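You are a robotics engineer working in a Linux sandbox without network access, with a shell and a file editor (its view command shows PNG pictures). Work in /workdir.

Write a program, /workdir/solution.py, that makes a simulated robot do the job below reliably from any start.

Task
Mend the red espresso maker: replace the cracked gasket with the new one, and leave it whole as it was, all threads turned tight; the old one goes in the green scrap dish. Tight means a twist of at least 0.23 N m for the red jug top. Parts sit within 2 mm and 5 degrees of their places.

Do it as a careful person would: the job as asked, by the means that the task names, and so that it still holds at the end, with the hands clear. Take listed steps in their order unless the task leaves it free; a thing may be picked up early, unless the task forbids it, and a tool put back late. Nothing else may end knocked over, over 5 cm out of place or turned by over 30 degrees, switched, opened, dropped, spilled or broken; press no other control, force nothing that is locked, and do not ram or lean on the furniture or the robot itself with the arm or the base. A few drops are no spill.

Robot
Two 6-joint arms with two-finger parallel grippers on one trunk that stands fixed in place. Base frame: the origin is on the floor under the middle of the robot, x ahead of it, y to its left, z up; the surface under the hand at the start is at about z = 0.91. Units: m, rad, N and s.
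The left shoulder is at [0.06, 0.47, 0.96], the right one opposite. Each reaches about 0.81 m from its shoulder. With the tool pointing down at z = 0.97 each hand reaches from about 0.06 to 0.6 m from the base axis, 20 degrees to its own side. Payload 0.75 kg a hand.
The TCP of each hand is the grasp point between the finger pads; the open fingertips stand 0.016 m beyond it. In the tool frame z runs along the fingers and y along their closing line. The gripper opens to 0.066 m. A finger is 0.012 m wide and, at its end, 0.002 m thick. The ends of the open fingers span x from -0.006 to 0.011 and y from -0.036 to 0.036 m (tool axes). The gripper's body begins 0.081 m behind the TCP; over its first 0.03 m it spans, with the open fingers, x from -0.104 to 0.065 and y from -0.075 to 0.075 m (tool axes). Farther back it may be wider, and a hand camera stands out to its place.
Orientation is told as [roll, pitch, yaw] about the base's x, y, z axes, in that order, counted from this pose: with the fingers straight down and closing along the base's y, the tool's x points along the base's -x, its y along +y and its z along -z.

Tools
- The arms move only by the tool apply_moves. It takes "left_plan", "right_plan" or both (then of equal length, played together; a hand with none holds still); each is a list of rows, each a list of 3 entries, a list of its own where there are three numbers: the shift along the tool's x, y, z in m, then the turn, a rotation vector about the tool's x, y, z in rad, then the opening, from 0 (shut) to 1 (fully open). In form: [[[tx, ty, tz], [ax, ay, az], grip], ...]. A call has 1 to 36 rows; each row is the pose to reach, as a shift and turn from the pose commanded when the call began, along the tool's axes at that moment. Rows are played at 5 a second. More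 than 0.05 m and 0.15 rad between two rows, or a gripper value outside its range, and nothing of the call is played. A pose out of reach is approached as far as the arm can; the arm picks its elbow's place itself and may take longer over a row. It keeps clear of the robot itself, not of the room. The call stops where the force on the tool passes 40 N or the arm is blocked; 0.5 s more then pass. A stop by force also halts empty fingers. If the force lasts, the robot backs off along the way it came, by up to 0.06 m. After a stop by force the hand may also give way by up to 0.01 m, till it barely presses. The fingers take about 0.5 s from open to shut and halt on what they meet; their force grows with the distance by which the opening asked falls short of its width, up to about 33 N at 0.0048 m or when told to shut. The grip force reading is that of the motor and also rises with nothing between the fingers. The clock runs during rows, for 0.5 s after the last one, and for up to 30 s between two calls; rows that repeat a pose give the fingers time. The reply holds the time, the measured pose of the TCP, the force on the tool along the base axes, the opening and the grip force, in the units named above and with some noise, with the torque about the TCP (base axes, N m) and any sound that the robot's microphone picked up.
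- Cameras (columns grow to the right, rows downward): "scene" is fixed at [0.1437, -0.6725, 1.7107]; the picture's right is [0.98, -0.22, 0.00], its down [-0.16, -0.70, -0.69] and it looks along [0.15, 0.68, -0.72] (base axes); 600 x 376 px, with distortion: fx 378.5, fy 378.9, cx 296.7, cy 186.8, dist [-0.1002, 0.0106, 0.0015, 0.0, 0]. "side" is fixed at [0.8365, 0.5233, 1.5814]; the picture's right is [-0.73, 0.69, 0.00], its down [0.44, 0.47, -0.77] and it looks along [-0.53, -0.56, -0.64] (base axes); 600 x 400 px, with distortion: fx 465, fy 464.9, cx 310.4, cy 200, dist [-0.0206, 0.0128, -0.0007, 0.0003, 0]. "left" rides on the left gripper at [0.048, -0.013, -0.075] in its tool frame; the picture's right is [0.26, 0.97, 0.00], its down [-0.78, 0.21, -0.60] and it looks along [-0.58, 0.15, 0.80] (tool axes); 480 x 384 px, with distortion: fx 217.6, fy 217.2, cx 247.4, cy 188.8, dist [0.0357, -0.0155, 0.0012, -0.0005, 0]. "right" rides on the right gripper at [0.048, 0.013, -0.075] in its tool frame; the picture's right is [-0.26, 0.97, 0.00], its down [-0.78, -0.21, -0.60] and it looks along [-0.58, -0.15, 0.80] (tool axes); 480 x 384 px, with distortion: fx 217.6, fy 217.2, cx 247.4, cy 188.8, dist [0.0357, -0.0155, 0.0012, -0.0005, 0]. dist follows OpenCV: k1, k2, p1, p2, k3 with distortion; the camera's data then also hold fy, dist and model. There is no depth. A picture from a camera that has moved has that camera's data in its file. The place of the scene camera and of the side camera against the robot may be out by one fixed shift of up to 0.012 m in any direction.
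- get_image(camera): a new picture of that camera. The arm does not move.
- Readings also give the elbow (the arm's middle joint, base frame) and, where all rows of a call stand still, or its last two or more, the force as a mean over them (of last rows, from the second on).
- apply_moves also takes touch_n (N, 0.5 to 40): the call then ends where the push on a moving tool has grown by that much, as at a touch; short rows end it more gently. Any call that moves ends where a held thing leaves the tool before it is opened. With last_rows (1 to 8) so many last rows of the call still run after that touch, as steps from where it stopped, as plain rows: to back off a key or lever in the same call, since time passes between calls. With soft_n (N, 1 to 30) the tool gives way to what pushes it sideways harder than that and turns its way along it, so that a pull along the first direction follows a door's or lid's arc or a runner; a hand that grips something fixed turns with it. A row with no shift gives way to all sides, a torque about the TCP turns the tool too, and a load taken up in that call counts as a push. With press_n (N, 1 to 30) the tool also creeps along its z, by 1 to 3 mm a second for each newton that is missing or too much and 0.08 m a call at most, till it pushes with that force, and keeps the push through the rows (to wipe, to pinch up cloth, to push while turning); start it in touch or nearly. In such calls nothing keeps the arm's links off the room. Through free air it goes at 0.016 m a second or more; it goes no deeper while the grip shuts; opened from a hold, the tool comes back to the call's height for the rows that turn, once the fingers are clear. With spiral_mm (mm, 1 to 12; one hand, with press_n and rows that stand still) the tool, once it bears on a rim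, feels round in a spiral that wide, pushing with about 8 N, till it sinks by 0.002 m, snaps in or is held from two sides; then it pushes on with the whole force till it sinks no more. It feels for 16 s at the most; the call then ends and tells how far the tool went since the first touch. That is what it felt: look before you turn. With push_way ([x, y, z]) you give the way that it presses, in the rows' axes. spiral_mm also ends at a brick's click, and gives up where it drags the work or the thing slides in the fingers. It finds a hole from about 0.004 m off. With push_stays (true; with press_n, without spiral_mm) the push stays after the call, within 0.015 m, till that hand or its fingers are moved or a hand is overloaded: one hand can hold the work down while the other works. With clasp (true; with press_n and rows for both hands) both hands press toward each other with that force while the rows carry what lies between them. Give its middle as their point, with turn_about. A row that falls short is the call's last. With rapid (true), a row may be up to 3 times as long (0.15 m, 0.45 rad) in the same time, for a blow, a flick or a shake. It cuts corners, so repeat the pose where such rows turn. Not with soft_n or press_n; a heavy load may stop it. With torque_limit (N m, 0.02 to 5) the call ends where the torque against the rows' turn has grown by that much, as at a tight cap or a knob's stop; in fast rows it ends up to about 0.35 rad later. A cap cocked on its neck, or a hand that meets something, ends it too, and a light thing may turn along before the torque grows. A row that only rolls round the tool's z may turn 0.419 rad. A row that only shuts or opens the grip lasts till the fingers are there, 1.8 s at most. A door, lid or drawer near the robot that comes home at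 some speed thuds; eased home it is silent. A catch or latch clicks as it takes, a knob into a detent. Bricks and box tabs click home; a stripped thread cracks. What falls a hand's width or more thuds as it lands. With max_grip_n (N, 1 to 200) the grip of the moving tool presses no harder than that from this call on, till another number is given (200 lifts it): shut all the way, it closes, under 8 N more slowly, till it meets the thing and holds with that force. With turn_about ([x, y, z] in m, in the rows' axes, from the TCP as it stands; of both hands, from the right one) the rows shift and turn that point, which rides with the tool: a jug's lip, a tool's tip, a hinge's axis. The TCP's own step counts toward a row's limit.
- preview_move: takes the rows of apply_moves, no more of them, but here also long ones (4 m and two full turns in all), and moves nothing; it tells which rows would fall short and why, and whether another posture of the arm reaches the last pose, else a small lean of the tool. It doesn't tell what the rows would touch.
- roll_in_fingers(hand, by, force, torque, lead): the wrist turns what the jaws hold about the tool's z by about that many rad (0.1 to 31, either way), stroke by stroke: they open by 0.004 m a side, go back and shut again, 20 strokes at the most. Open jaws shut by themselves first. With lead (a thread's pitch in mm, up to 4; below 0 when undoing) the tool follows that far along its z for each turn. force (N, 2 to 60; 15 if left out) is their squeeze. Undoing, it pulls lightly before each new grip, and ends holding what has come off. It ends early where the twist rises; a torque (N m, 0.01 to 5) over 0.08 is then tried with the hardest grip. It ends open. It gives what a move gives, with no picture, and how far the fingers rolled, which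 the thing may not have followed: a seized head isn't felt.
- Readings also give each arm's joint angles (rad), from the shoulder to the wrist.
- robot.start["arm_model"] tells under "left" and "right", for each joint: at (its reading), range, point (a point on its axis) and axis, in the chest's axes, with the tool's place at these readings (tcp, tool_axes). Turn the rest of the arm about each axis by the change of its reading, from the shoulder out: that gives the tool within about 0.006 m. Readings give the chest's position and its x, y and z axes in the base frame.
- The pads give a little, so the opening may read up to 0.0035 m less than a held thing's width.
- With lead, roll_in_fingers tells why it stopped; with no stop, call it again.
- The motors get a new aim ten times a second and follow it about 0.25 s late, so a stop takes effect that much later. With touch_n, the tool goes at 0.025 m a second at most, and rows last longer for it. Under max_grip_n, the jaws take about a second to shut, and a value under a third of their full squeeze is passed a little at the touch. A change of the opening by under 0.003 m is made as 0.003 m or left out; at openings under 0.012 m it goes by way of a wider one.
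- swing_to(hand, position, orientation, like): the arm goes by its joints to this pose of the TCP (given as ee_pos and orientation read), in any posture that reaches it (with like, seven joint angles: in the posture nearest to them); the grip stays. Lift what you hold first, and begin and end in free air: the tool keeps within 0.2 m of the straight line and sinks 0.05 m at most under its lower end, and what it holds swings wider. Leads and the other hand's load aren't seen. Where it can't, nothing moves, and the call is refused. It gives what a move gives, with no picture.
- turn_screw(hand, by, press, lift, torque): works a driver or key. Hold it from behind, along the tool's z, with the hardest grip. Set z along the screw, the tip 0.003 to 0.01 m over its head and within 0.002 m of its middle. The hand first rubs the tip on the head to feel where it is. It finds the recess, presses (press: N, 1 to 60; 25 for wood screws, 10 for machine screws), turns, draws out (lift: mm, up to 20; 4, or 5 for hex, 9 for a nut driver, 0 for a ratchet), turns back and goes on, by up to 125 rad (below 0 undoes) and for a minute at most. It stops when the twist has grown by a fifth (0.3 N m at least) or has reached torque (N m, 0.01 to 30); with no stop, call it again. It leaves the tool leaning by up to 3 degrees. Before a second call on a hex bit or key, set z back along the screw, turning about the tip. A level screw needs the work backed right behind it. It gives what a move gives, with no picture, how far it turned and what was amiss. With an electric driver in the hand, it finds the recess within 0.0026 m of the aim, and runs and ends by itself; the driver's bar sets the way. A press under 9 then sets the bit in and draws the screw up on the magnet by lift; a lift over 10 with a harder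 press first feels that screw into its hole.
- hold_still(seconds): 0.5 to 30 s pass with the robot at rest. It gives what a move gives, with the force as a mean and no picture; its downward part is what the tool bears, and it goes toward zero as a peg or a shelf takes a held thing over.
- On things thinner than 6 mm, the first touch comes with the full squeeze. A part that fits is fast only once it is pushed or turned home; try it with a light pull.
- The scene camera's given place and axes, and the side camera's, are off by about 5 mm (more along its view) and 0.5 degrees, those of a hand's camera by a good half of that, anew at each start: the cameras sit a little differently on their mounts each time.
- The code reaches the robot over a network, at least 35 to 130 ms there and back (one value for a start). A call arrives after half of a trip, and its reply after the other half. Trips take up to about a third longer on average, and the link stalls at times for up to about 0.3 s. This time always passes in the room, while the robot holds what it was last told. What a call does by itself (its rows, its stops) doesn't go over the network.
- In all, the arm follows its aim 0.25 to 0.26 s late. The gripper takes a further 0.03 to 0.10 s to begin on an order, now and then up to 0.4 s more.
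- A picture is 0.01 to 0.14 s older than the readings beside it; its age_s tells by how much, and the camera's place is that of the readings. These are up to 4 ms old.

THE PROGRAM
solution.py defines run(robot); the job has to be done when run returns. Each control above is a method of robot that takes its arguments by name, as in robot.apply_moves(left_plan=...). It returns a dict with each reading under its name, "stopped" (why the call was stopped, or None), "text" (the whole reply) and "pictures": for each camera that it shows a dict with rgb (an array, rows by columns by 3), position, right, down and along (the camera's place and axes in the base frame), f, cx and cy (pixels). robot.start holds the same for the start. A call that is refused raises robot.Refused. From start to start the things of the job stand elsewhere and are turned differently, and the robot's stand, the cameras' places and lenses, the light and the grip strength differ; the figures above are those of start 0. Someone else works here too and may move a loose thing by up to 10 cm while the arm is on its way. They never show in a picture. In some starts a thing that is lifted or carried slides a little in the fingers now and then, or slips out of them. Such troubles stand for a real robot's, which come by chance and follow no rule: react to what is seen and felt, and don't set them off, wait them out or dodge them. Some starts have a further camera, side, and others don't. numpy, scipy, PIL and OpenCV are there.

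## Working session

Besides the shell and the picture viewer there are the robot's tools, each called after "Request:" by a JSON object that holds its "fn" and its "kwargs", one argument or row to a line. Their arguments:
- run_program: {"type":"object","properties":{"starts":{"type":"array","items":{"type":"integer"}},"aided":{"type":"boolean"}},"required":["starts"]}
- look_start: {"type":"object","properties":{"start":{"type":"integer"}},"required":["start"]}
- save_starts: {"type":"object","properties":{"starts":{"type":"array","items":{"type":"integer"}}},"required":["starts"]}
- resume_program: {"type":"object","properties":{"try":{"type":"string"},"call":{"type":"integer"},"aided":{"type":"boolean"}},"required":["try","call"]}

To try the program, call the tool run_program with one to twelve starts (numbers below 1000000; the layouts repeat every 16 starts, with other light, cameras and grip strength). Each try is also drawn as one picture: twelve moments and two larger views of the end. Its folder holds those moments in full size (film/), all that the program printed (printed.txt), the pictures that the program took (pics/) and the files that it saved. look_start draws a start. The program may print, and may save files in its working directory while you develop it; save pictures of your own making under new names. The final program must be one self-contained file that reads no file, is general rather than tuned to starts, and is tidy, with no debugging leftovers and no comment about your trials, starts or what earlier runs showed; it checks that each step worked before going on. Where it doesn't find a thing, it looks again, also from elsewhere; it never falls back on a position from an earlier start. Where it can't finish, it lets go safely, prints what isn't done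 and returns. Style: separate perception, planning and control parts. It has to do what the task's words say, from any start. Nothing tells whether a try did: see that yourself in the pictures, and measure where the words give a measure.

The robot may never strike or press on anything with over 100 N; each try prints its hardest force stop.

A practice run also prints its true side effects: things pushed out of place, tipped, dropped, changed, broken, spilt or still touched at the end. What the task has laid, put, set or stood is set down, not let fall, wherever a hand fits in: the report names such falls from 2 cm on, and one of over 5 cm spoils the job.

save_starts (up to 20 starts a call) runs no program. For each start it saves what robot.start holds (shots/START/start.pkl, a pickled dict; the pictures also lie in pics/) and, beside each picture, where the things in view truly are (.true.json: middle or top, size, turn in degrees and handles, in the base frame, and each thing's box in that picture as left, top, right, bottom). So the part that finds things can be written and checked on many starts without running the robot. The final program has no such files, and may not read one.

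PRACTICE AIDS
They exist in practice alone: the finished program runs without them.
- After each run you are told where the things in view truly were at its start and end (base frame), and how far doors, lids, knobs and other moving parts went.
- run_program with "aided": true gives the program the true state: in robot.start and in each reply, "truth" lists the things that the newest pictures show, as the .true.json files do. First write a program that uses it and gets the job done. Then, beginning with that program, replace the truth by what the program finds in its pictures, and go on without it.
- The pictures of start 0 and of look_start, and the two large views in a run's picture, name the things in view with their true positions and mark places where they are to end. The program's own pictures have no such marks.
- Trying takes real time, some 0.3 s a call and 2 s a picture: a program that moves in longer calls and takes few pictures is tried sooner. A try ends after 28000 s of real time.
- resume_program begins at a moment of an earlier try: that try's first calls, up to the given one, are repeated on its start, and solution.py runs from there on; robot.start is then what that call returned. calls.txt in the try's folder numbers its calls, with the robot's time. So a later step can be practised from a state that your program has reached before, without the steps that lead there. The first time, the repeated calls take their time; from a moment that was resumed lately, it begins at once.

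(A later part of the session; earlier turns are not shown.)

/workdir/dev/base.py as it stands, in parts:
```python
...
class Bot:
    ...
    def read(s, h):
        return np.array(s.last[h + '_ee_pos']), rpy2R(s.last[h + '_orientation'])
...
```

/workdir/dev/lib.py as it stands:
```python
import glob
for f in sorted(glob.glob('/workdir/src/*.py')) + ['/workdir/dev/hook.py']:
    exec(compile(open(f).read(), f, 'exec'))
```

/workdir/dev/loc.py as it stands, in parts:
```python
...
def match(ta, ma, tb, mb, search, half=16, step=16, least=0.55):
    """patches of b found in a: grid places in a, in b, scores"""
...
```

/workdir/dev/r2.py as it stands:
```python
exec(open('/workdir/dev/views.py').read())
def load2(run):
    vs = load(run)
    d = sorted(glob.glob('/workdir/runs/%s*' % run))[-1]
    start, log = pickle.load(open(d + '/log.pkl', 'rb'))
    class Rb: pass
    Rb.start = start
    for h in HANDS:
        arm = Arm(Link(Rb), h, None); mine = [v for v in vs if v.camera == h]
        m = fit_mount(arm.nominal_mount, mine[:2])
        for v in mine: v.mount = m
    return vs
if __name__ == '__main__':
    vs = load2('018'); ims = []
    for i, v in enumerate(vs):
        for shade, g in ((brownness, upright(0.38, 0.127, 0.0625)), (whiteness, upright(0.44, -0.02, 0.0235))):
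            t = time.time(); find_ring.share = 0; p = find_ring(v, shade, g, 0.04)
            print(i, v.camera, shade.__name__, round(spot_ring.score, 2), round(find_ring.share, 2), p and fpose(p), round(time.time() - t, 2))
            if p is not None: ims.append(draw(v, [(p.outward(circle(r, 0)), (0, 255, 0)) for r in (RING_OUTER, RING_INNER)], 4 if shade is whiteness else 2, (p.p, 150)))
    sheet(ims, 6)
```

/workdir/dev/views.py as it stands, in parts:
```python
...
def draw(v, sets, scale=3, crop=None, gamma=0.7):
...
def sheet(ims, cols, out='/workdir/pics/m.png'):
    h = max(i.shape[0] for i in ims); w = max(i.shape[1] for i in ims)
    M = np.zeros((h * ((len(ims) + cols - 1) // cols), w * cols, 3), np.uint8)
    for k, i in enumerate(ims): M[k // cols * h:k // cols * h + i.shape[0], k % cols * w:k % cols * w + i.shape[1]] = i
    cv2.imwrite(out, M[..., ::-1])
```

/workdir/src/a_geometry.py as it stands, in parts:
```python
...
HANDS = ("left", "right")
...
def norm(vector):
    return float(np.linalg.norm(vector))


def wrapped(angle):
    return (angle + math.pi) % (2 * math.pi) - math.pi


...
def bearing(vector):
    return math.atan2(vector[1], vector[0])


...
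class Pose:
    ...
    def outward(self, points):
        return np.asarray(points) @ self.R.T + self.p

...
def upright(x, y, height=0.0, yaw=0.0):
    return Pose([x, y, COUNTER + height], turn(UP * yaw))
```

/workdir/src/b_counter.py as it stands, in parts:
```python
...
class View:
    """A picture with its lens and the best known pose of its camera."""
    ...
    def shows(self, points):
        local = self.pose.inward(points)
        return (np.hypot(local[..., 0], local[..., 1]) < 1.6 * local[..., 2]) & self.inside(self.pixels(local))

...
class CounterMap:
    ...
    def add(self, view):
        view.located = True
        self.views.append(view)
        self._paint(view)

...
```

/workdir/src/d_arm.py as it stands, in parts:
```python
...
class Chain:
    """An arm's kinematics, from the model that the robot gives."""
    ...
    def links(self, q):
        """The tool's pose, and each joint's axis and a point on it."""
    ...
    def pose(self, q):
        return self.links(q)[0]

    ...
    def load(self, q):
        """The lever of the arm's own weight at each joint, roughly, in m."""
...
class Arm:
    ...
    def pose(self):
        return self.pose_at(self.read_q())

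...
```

View /workdir/pics/layouts.png

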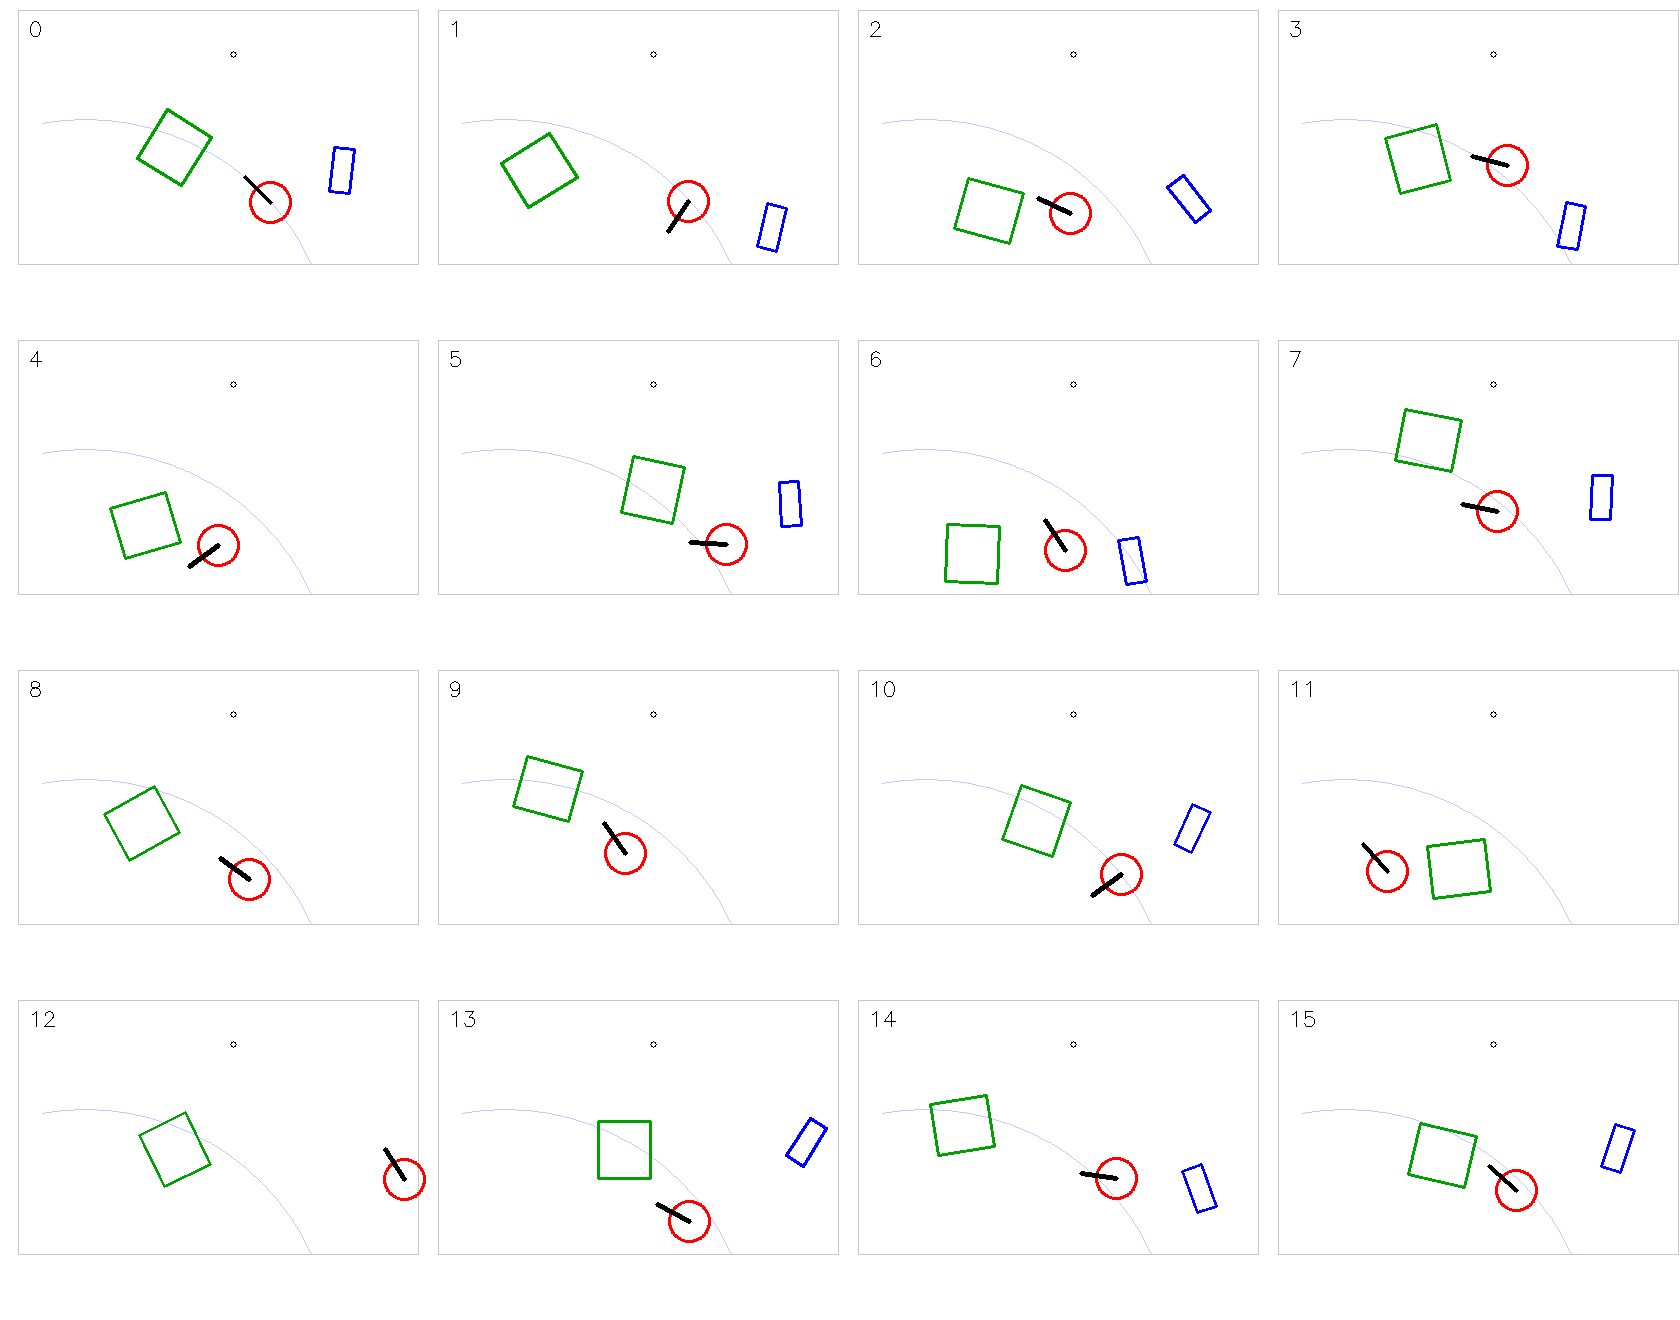

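View /workdir/pics/m.png

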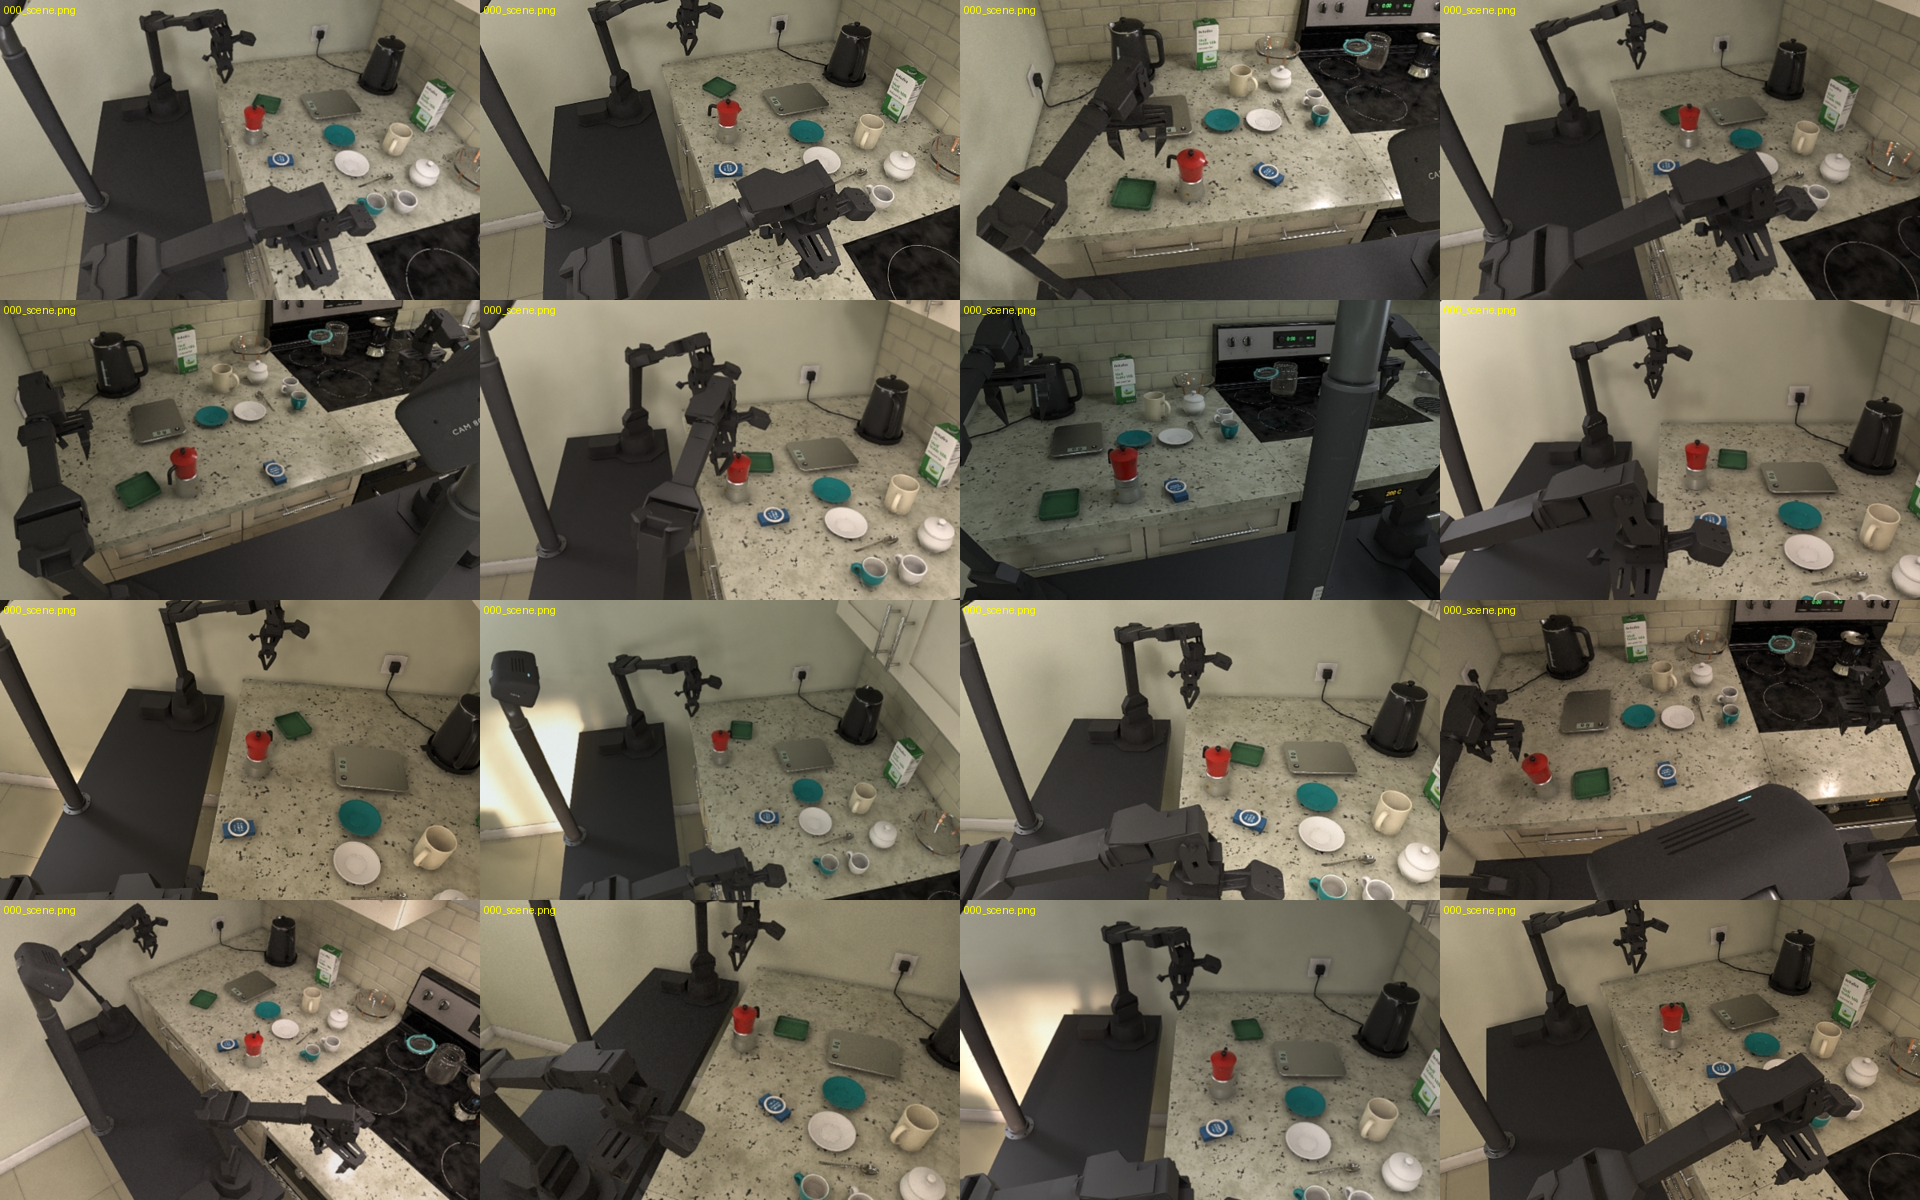

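```bash
cd /workdir; python3 - <<'E'
import json,glob
S={}
for s in range(16):
    for f in glob.glob('shots/%d/pics/*.true.json'%s):
        for t in json.load(open(f))['things']:
            if 'size' in t: S.setdefault(t['name'],set()).add(tuple(t['size']))
for k,v in S.items(): print(k,v)
import pickle
for s in range(16):
    st=pickle.load(open('shots/%d/start.pkl'%s,'rb')); print(s, list(st['pictures']), st['left_ee_pos'], st['right_ee_pos'], st['chest position'])
E
ls runs/025_start0 runs/025_start0/film runs/025_start0/pics | head -80; ls runs/*/pics/*side* runs/*/pics/*scene* | head -50
```

```text
two-cup boiler {(0.077, 0.077, 0.058)}
new gasket {(0.057, 0.057, 0.004)}
red jug top {(0.117, 0.074, 0.107)}
scrap {(0.104, 0.094)}
green scrap dish {(0.11, 0.1, 0.018)}
spares box {(0.038, 0.085, 0.02)}
espresso cup {(0.084, 0.06, 0.056)}
kitchen scale {(0.17, 0.22, 0.018)}
saucer {(0.12, 0.118, 0.016)}
0 ['scene', 'right', 'left', 'side'] [0.286, 0.2094, 1.1503] [0.3007, -0.4701, 1.1585] [-0.0, -0.0001, 0.96]
1 ['scene', 'right', 'left', 'side'] [0.2949, 0.296, 1.1759] [0.3005, -0.4701, 1.1587] [-0.0, -0.0, 0.9601]
2 ['scene', 'right', 'left', 'side'] [0.2822, 0.3097, 1.1509] [0.3005, -0.4705, 1.1582] [-0.0001, 0.0002, 0.9599]
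3 ['scene', 'right', 'left', 'side'] [0.3211, 0.364, 1.1508] [0.3004, -0.4704, 1.1588] [-0.0001, -0.0001, 0.9599]
4 ['scene', 'right', 'left', 'side'] [0.3271, 0.4786, 1.1508] [0.3005, -0.4703, 1.1588] [-0.0001, -0.0002, 0.96]
5 ['scene', 'right', 'left', 'side'] [0.2562, 0.1377, 1.1707] [0.2751, -0.093, 1.1491] [0.0001, 0.0, 0.96]
6 ['scene', 'right', 'left', 'side'] [0.2618, 0.3982, 1.2071] [0.3004, -0.4707, 1.1585] [-0.0002, 0.0, 0.9598]
7 ['scene', 'right', 'left', 'side'] [0.2938, 0.2985, 1.1813] [0.3004, -0.4697, 1.1585] [-0.0, 0.0001, 0.9601]
8 ['scene', 'right', 'left', 'side'] [0.3535, 0.3998, 1.1507] [0.3003, -0.4699, 1.1585] [0.0, 0.0, 0.96]
9 ['scene', 'right', 'left', 'side'] [0.297, 0.2954, 1.1503] [0.3007, -0.4702, 1.1586] [-0.0, 0.0001, 0.9598]
10 ['scene', 'right', 'left', 'side'] [0.2779, 0.2193, 1.1508] [0.3005, -0.4697, 1.1587] [-0.0001, 0.0001, 0.9601]
11 ['scene', 'right', 'left', 'side'] [0.3004, 0.4252, 1.1508] [0.3002, -0.4702, 1.1586] [-0.0001, 0.0001, 0.9599]
12 ['scene', 'right', 'left', 'side'] [0.3004, 0.47, 1.1579] [0.222, -0.6849, 1.1435] [-0.0001, -0.0, 0.96]
13 ['scene', 'right', 'left', 'side'] [0.2852, 0.2105, 1.1513] [0.301, -0.4696, 1.1584] [-0.0001, -0.0001, 0.9599]
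14 ['scene', 'right', 'left', 'side'] [0.2712, 0.2289, 1.1502] [0.3005, -0.4698, 1.1581] [0.0001, 0.0001, 0.9599]
15 ['scene', 'right', 'left', 'side'] [0.3135, 0.277, 1.1503] [0.3004, -0.4701, 1.1586] [0.0, -0.0001, 0.9602]
runs/025_start0:
calls.txt
extra.pkl
film
film.png
log.pkl
pics
printed.txt
solution.py

runs/025_start0/film:
00_300s.png
01_316s.png
02_316s.png
03_333s.png
04_357s.png
05_378s.png
06_378s.png
07_398s.png
08_420s.png
09_443s.png
10_443s.png
11_458s.png

runs/025_start0/pics:
290_left.json
290_left.png
294_left.json
294_left.png
295_right.json
295_right.png
298_right.json
298_right.png
301_right.json
301_right.png
306_right.json
306_right.png
309_right.json
309_right.png
312_right.json
312_right.png
315_left.json
315_left.png
318_left.json
318_left.png
321_left.json
321_left.png
323_left.json
323_left.png
325_left.json
325_left.png
328_left.json
328_left.png
330_left.json
330_left.png
332_left.json
332_left.png
334_left.json
334_left.png
336_left.json
336_left.png
338_left.json
338_left.png
340_left.json
340_left.png
342_left.json
342_left.png
345_left.json
345_left.png
348_left.json
348_left.png
350_left.json
350_left.png
352_left.json
352_left.png
354_left.json
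354_left.png
356_left.json
356_left.png
358_left.json
runs/002_start0/pics/000_scene.json
runs/002_start0/pics/000_scene.png
runs/002_start0/pics/000_side.json
runs/002_start0/pics/000_side.png
runs/002_start0/pics/024_scene.json
runs/002_start0/pics/024_scene.png
runs/002_start0/pics/025_side.json
runs/002_start0/pics/025_side.png
runs/003_start0/pics/000_scene.json
runs/003_start0/pics/000_scene.png
runs/003_start0/pics/000_side.json
runs/003_start0/pics/000_side.png
runs/004_start0/pics/000_scene.json
runs/004_start0/pics/000_scene.png
runs/004_start0/pics/000_side.json
runs/004_start0/pics/000_side.png
runs/004_start0/pics/045_side.json
runs/004_start0/pics/045_side.png
runs/005_start0/pics/000_scene.json
runs/005_start0/pics/000_scene.png
runs/005_start0/pics/000_side.json
runs/005_start0/pics/000_side.png
runs/006_start0/pics/000_scene.json
runs/006_start0/pics/000_scene.png
runs/006_start0/pics/000_side.json
runs/006_start0/pics/000_side.png
runs/007_start0/pics/000_scene.json
runs/007_start0/pics/000_scene.png
runs/007_start0/pics/000_side.json
runs/007_start0/pics/000_side.png
runs/008_start0/pics/000_scene.json
runs/008_start0/pics/000_scene.png
runs/008_start0/pics/000_side.json
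runs/008_start0/pics/000_side.png
runs/009_start0/pics/000_scene.json
runs/009_start0/pics/000_scene.png
runs/009_start0/pics/000_side.json
runs/009_start0/pics/000_side.png
runs/010_start0/pics/000_scene.json
runs/010_start0/pics/000_scene.png
runs/010_start0/pics/000_side.json
runs/010_start0/pics/000_side.png
runs/011_start0/pics/157_side.json
runs/011_start0/pics/157_side.png
runs/012_start0/pics/159_side.json
runs/012_start0/pics/159_side.png
runs/013_start0/pics/160_side.json
runs/013_start0/pics/160_side.png
runs/013_start0/pics/161_side.json
runs/013_start0/pics/161_side.png
```

```bash
cd /workdir; cat > dev/hm.py <<'E'
exec(open('/workdir/dev/views.py').read())
ims=[]
for s,cam,hand in ((13,'scene','left'),(14,'scene','left'),(10,'scene','left'),(2,'scene','left'),(0,'scene','right'),(7,'scene','right'),(0,'side','left'),(3,'side','left'),(5,'side','right'),(8,'side','left'),(11,'side','left'),(9,'side','left')):
    st=pickle.load(open('/workdir/shots/%d/start.pkl'%s,'rb'))
    v=View(cam,st['pictures'][cam]); ch=Chain(st,hand); T=ch.tool
    sets=[]
    z=np.arange(0.02,-0.25,-0.02)
    sets.append((T.outward(np.c_[z*0,z*0,z]),(255,255,0)))
    x=np.arange(-0.12,0.121,0.02)
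    for zz in (-0.08,-0.14):
        sets.append((T.outward(np.c_[x,x*0,x*0+zz]),(255,0,0)))
        sets.append((T.outward(np.c_[x*0,x,x*0+zz]),(0,255,0)))
    d=norm(T.p-v.pose.p); sc=max(2,int(round(1400*d/v.focal[0])))
    ims.append(draw(v,sets,sc,(T.outward([0,0,-0.1]),230),0.45))
sheet(ims,4)
E
python3 dev/hm.py
```

```text
(no output)
```

View /workdir/pics/m.png

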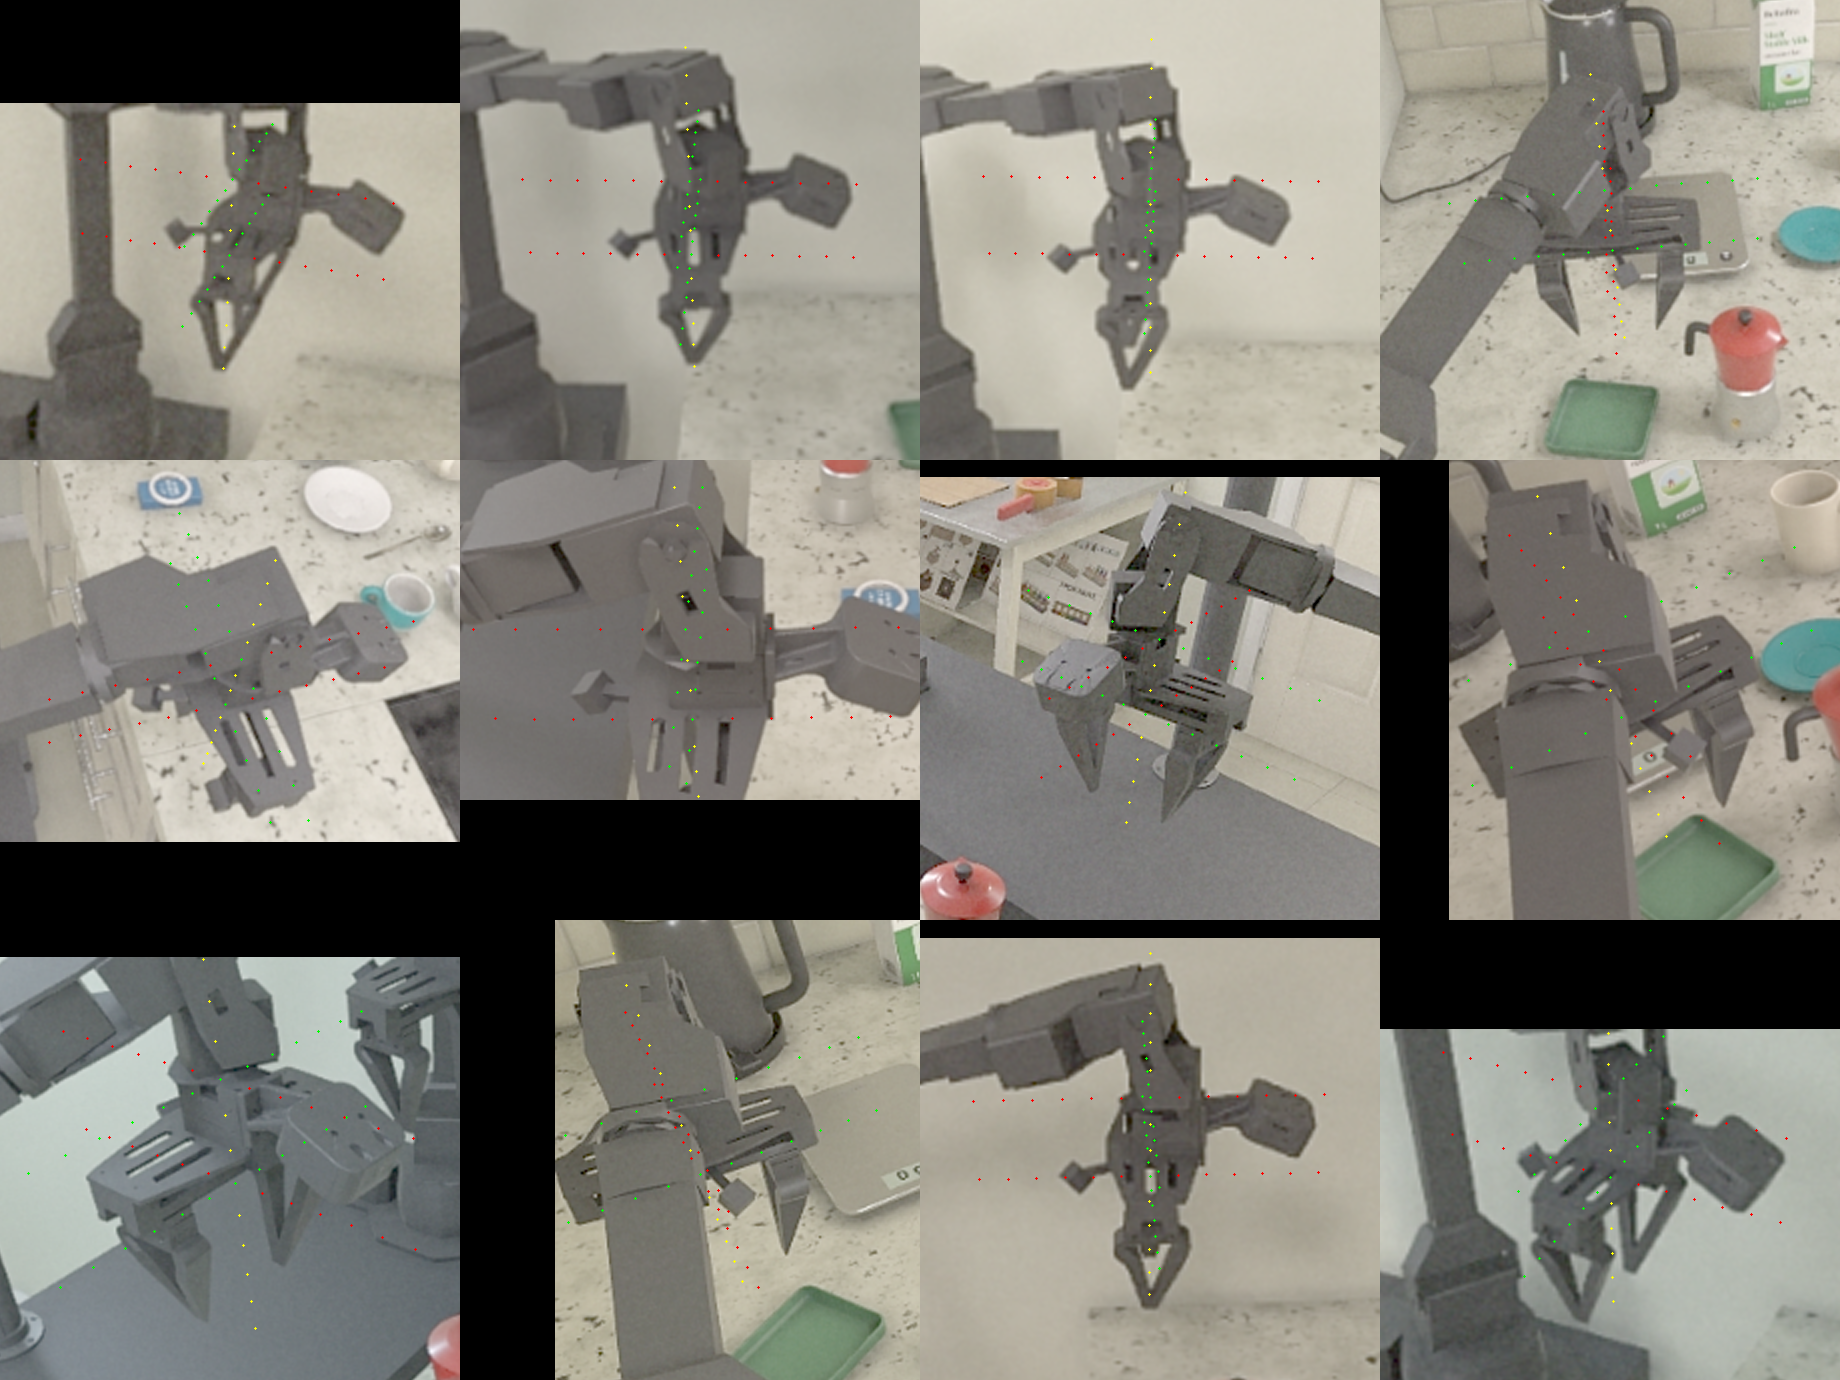

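```bash
cd /workdir; python3 - <<'E'
import re
for run in ('023','024','025'):
    print('##',run)
    row=''
    for l in open('runs/%s_start0/printed.txt'%run):
        m=re.match(r'(roll|crank|press|contact|shut) (\w+) n (\d+) t \S+ q \[(.*?)\] dq \[(.*?)\].* F \[(.*?)\] T \[(.*?)\] o (\S+)',l)
        if m:
            if row: print(row)
            row='%-7s q6 %6s dq %s F %s Tz %s'%(m[1],m[4].split()[-1],' '.join(x.rstrip('.') for x in m[5].split()),m[6],m[7].split()[-1])
        m=re.match(r'\s+truth (two-cup boiler|red jug top) \[(.*?)\] (\S+) (\S+) \[(.*?),',l)
        if m and row and m[1][:3] not in row: row+=' | %s %s %s'%(m[1][:3],m[2] if m[1][0]=='t' else m[5],m[3])
    print(row)
E
```

```text
## 023
shut    q6   2.49 dq -1 14 6 2 0 -2 F 2.0, -0.7, 3.9 Tz 0.01 | red 0.91 172.0 | two 0.379, 0.119, 0.939 -120.0
press   q6   2.49 dq -0 5 -3 2 -3 -0 F 6.7, -6.9, 16.2 Tz 0.01 | two 0.379, 0.119, 0.939 -120.0 | red 0.965 153.0
roll    q6   1.65 dq 0 4 -3 3 -2 11 F 0.3, -0.4, 4.2 Tz 0.08 | two 0.378, 0.12, 0.939 -122.0 | red 0.965 105.0
roll    q6    0.8 dq 1 3 -4 5 -1 9 F 1.5, -2.5, 7.5 Tz 0.06 | two 0.378, 0.12, 0.939 -123.0 | red 0.964 56.0
roll    q6  -0.06 dq 0 1 -3 5 -1 7 F -1.8, 1.0, 3.4 Tz 0.08 | two 0.378, 0.12, 0.939 -123.0 | red 0.964 8.0
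roll    q6   -0.9 dq 2 1 -4 3 1 16 F -3.6, 2.6, 2.2 Tz 0.07 | two 0.377, 0.12, 0.939 -124.0 | red 0.963 -40.0
roll    q6  -1.75 dq 2 1 -6 3 1 11 F 3.0, -2.6, 11.3 Tz 0.06 | two 0.377, 0.12, 0.939 -124.0 | red 0.963 -88.0
roll    q6   -2.6 dq 2 -1 -5 1 1 16 F -2.3, 1.6, 3.3 Tz 0.09 | two 0.378, 0.12, 0.939 -125.0 | red 0.962 -136.0
## 024
press   q6   2.68 dq 1 -3 -5 3 -5 2 F 3.8, -3.6, 14.0 Tz 0.02
roll    q6   1.79 dq 1 -5 -4 -1 -5 11 F 1.6, -2.4, 11.8 Tz 0.12 | two 0.378, 0.12, 0.939 -125.0 | red 0.962 173.0
roll    q6   0.89 dq 2 -8 1 4 -3 9 F -5.2, 3.0, 5.2 Tz 0.13 | two 0.375, 0.121, 0.939 -130.0 | red 0.961 121.0
roll    q6  -0.01 dq 3 -9 0 5 -1 10 F -4.6, 2.0, 5.8 Tz 0.12 | two 0.374, 0.122, 0.939 -132.0 | red 0.961 70.0
roll    q6  -0.19 dq 4 -8 -0 4 1 12 F -3.7, 1.7, 8.5 Tz 0.1 | two 0.374, 0.122, 0.939 -132.0 | red 0.96 60.0
roll    q6  -0.37 dq 4 -8 -0 3 0 7 F -4.0, 1.7, 8.8 Tz 0.08 | two 0.374, 0.123, 0.939 -133.0 | red 0.96 49.0
roll    q6  -0.55 dq 4 -9 -0 3 -1 11 F -3.2, 1.0, 10.6 Tz 0.07 | two 0.374, 0.123, 0.939 -133.0 | red 0.96 39.0
roll    q6  -0.73 dq 5 -9 -0 2 1 11 F -6.6, 3.8, 4.0 Tz 0.1 | two 0.375, 0.123, 0.939 -133.0 | red 0.96 29.0
roll    q6  -0.91 dq 5 -9 -1 2 1 13 F -3.6, 0.8, 10.0 Tz 0.05 | two 0.375, 0.123, 0.939 -134.0 | red 0.96 19.0
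roll    q6  -1.09 dq 5 -7 -4 2 5 10 F -7.8, 4.5, 6.2 Tz 0.15 | two 0.375, 0.123, 0.939 -134.0 | red 0.96 9.0
roll    q6  -1.27 dq 4 -7 -4 2 5 8 F -0.2, -1.0, 13.8 Tz 0.09 | two 0.375, 0.123, 0.939 -134.0 | red 0.96 -2.0
roll    q6  -1.45 dq 3 -11 3 2 -2 5 F 4.0, -4.8, 19.5 Tz 0.09 | two 0.375, 0.123, 0.939 -135.0 | red 0.96 -12.0
## 025
shut    q6   1.96 dq 0 28 6 -9 0 6 F 0.0, 2.5, 0.3 Tz -0.23 | two 0.375, 0.123, 0.939 -134.0 | red 0.96 -12.0
contact q6  -0.07 dq 1 10 9 -3 0 13 F -4.1, 5.2, -3.8 Tz 0.04 | two 0.375, 0.123, 0.939 -134.0 | red 0.96 -13.0
crank   q6  -0.18 dq 4 7 1 1 1 7 F 1.1, -2.7, 4.1 Tz 0.12 | two 0.376, 0.123, 0.939 -134.0 | red 0.96 -18.0
crank   q6  -0.28 dq 3 6 6 5 -1 16 F -1.8, 0.7, 1.7 Tz 0.13 | two 0.376, 0.123, 0.939 -134.0 | red 0.959 -23.0
crank   q6  -0.39 dq 4 2 10 6 1 21 F -5.2, 2.4, -0.7 Tz 0.26 | two 0.376, 0.123, 0.939 -134.0 | red 0.959 -28.0
crank   q6  -0.48 dq 6 18 5 3 3 30 F -6.6, 2.4, -7.8 Tz 0.37 | two 0.376, 0.123, 0.94 -134.0 | red 0.959 -34.0
crank   q6  -0.59 dq 5 19 13 5 -3 26 F -6.0, 1.7, -7.4 Tz 0.41 | two 0.376, 0.123, 0.94 -135.0 | red 0.959 -39.0
crank   q6  -0.72 dq -1 1 14 4 -4 10 F -7.0, 5.4, -2.4 Tz 0.11 | two 0.377, 0.124, 0.939 -137.0 | red 0.959 -46.0
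crank   q6  -0.79 dq -0 1 16 -0 -4 39 F -4.4, 4.5, -1.5 Tz 0.49 | two 0.379, 0.125, 0.939 -141.0 | red 0.959 -50.0
crank   q6  -0.93 dq -13 3 14 -12 -7 11 F 3.7, 4.2, 4.1 Tz 0.16 | two 0.384, 0.131, 0.939 -151.0 | red 0.959 -59.0
crank   q6  -1.02 dq -10 3 10 -13 -1 27 F -1.2, 7.2, 0.0 Tz 0.38 | two 0.386, 0.131, 0.94 -153.0 | red 0.959 -61.0
crank   q6  -1.14 dq -0 23 4 -3 3 -0 F 3.3, -2.3, 0.9 Tz -0.03 | two 0.394, 0.146, 0.943 -174.0 | red 0.958 -82.0
crank   q6  -1.24 dq -7 3 6 -8 0 8 F -3.8, 5.4, -1.7 Tz 0.08 | two 0.394, 0.144, 0.944 -178.0 | red 0.958 -86.0
crank   q6  -1.35 dq -4 6 5 -5 1 6 F -4.6, 5.3, -1.8 Tz 0.03 | two 0.395, 0.141, 0.944 177.0 | red 0.957 -91.0
crank   q6  -1.44 dq -1 7 5 -5 -0 11 F -5.0, 6.8, -2.9 Tz 0.07 | two 0.397, 0.14, 0.944 172.0 | red 0.957 -96.0
crank   q6  -1.55 dq -4 5 8 -4 0 7 F 0.5, 1.4, 1.9 Tz 0.05 | two 0.397, 0.137, 0.944 167.0 | red 0.957 -101.0
crank   q6  -1.65 dq -1 8 6 -4 1 9 F -6.2, 6.1, -2.5 Tz 0.06 | two 0.398, 0.136, 0.944 163.0 | red 0.957 -106.0
crank   q6  -1.75 dq -3 6 8 -4 0 6 F -5.5, 7.2, -4.0 Tz 0.07 | two 0.399, 0.133, 0.944 157.0 | red 0.958 -111.0
crank   q6  -1.85 dq -4 7 4 -2 -1 5 F -6.0, 6.2, -1.7 Tz 0.1 | two 0.4, 0.131, 0.944 152.0 | red 0.957 -117.0
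crank   q6  -1.95 dq -5 3 12 -3 -5 6 F 0.0, 0.0, 2.0 Tz 0.06 | two 0.4, 0.129, 0.944 147.0 | red 0.958 -121.0
crank   q6  -2.05 dq -6 -3 22 -3 -10 6 F -3.7, 4.2, -1.2 Tz 0.06 | two 0.399, 0.127, 0.944 142.0 | red 0.958 -126.0
crank   q6  -2.15 dq -5 2 18 -4 -7 4 F -7.0, 6.7, -2.8 Tz 0.06 | two 0.399, 0.125, 0.943 137.0 | red 0.958 -131.0
crank   q6  -2.25 dq -4 9 7 -4 -2 4 F -6.6, 7.0, -4.9 Tz 0.06 | two 0.399, 0.122, 0.943 132.0 | red 0.959 -137.0
crank   q6  -2.34 dq -8 12 1 0 2 5 F -6.6, 7.0, -4.1 Tz 0.03 | two 0.4, 0.12, 0.943 126.0 | red 0.958 -143.0
crank   q6  -2.44 dq -7 8 6 -3 1 5 F -5.6, 6.5, -4.8 Tz 0.05 | two 0.4, 0.119, 0.943 120.0 | red 0.958 -148.0
crank   q6  -2.54 dq -6 12 -3 -3 4 3 F -4.7, 3.7, -2.0 Tz 0.02 | two 0.401, 0.116, 0.944 114.0 | red 0.957 -154.0
crank   q6  -2.63 dq -9 16 -8 -0 8 5 F -7.0, 7.3, -3.5 Tz 0.04 | two 0.4, 0.114, 0.943 109.0 | red 0.958 -159.0
crank   q6  -2.73 dq -8 4 12 -2 -7 3 F -6.3, 5.4, -3.2 Tz 0.07 | two 0.398, 0.113, 0.943 103.0 | red 0.958 -165.0
crank   q6  -2.82 dq -5 7 8 -3 -3 3 F -6.6, 6.7, -4.6 Tz 0.1 | two 0.396, 0.11, 0.943 98.0 | red 0.958 -171.0
crank   q6  -2.91 dq -7 11 18 -2 -5 5 F -3.0, 2.9, -4.0 Tz 0.08 | two 0.395, 0.11, 0.944 94.0 | red 0.958 -174.0
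crank   q6  -3.01 dq -5 7 5 -2 -2 9 F -6.6, 7.2, -3.9 Tz 0.12 | two 0.395, 0.107, 0.943 88.0 | red 0.958 -180.0
crank   q6  -3.06 dq -2 14 4 -4 1 7 F -6.5, 9.3, -6.3 Tz 0.03 | two 0.396, 0.105, 0.944 84.0 | red 0.956 176.0
```

```bash
cd /workdir; python3 - <<'E'
exec(open('/workdir/dev/lib.py').read())
for s in (0,12):
  st=pickle.load(open('shots/%d/start.pkl'%s,'rb'))
  for h in HANDS:
    ch=Chain(st,h); P,a,p=ch.links(np.zeros(6)); print(h,P.p,P.R,a,p,sep='\n')
print(st.keys()); print(st['text'][:1500])
E
```

```text
left
[0.1195 0.4699 1.7596]
[[ 1.      0.0008 -0.0006]
 [-0.0008  1.      0.    ]
 [ 0.0006 -0.      1.    ]]
[[ 0.      0.     -1.    ]
 [-0.0001  1.      0.    ]
 [-0.0001  1.      0.    ]
 [-0.0001  0.     -1.    ]
 [-0.      1.      0.0001]
 [-0.0002 -0.     -1.    ]]
[[0.06   0.4699 0.912 ]
 [0.06   0.4699 0.96  ]
 [0.1196 0.4699 1.2599]
 [0.1196 0.4699 1.4599]
 [0.1196 0.4699 1.5599]
 [0.1196 0.4699 1.6646]]
right
[ 0.1194 -0.4701  1.7598]
[[ 1.     -0.0008 -0.0009]
 [ 0.0008  1.      0.    ]
 [ 0.0009 -0.      1.    ]]
[[ 0.      0.      1.    ]
 [ 0.0001  1.      0.    ]
 [ 0.0001  1.      0.    ]
 [ 0.      0.      1.    ]
 [ 0.0001  1.     -0.    ]
 [-0.0001  0.      1.    ]]
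[[ 0.06   -0.4701  0.9119]
 [ 0.06   -0.4701  0.96  ]
 [ 0.1196 -0.4701  1.2599]
 [ 0.1195 -0.4701  1.46  ]
 [ 0.1195 -0.4701  1.56  ]
 [ 0.1196 -0.4701  1.6648]]
left
[0.1196 0.47   1.7598]
[[ 1.      0.001  -0.0007]
 [-0.001   1.     -0.    ]
 [ 0.0007  0.      1.    ]]
[[ 0.      0.     -1.    ]
 [ 0.0003  1.      0.    ]
 [ 0.0003  1.      0.    ]
 [-0.     -0.0001 -1.    ]
 [ 0.0003  1.     -0.    ]
 [-0.0001 -0.     -1.    ]]
[[0.06   0.47   0.912 ]
 [0.06   0.47   0.96  ]
 [0.1195 0.47   1.26  ]
 [0.1196 0.47   1.4601]
 [0.1196 0.4699 1.5601]
 [0.1197 0.47   1.6648]]
right
[ 0.1192 -0.47    1.7597]
[[ 1.     -0.0007 -0.0008]
 [ 0.0007  1.      0.0002]
 [ 0.0008 -0.0002  1.    ]]
[[ 0.      0.      1.    ]
 [ 0.0002  1.      0.    ]
 [ 0.0002  1.     -0.    ]
 [ 0.0001  0.      1.    ]
 [ 0.0001  1.     -0.0001]
 [ 0.      0.0002  1.    ]]
[[ 0.0598 -0.47    0.9119]
 [ 0.0598 -0.47    0.96  ]
 [ 0.1194 -0.4701  1.26  ]
 [ 0.1194 -0.47    1.46  ]
 [ 0.1194 -0.47    1.5599]
 [ 0.1193 -0.47    1.6647]]
dict_keys(['stopped', 'text', 'clock', 'left_ee_pos', 'left_orientation', 'left_force', 'left_torque', 'left_opening', 'left_grasp_force', 'left_joint angles', 'left_elbow', 'right_ee_pos', 'right_orientation', 'right_force', 'right_torque', 'right_opening', 'right_grasp_force', 'right_joint angles', 'right_elbow', 'chest position', 'chest axes', 'pictures', 'arm_model'])
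clock: 0.0
left_ee_pos: [0.3004, 0.47, 1.1579]
left_orientation: [0.0, 0.009, -0.002]
left_force: [0.5, -0.5, -0.4]
left_torque: [0.02, -0.05, 0.0]
left_opening: 0.0659
left_grasp_force: 0.2
left_joint angles: [-0.002, -0.335, 0.0, 1.585, 0.0, 1.902, -0.003]
left_elbow: [0.0181, 0.4702, 1.263]
right_ee_pos: [0.222, -0.6849, 1.1435]
right_orientation: [0.023, 0.016, 0.0]
right_force: [-0.5, -0.4, 0.3]
right_torque: [-0.01, 0.0, 0.0]
right_opening: 0.0659
right_grasp_force: 0.1
right_joint angles: [-0.925, -0.246, 0.0, 1.555, 0.0, 1.861, -0.927]
right_elbow: [0.0511, -0.4579, 1.2651]
chest position: [-0.0001, -0.0, 0.96]
chest axes: [[1.0, -0.0002, 0.0], [0.0002, 1.0, 0.0], [0.0, 0.0, 1.0]]
```

```bash
cd /workdir; cat > dev/va.py <<'E'
exec(open('/workdir/dev/r2.py').read().split("if __name__")[0])
ims=[]
for run,idx in (('012',None),):
    vs=load2(run); print(len(vs))
    for i,v in enumerate(vs):
        t={t['name']:t for t in (v.truth or [])}
        b=t.get('two-cup boiler')
        if not b or v.camera not in HANDS: continue
        B=upright(b['centre'][0]+0.0015,b['centre'][1]+0.0085,0,math.radians(b['yaw']+180))
        c=B.outward([0,0.036,0.025]); d=v.pose.p-B.p
        rel=math.degrees(wrapped(bearing(d)-B.yaw-math.pi/2))
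        if abs(rel)<100 and v.shows(c):
            sc=int(np.clip(round(5000*norm(v.pose.p-c)/217),2,8))
            im=draw(v,[],sc,(c,110)); cv2.putText(im,'%d %s %.0f r%.0f z%.0f'%(i,v.camera[0],rel,1000*norm(d[:2]),1000*d[2]),(2,14),0,0.5,(255,255,0)); ims.append(im)
print(len(ims)); sheet(ims[:40],8)
E
python3 dev/va.py
```

```text
57
42
```

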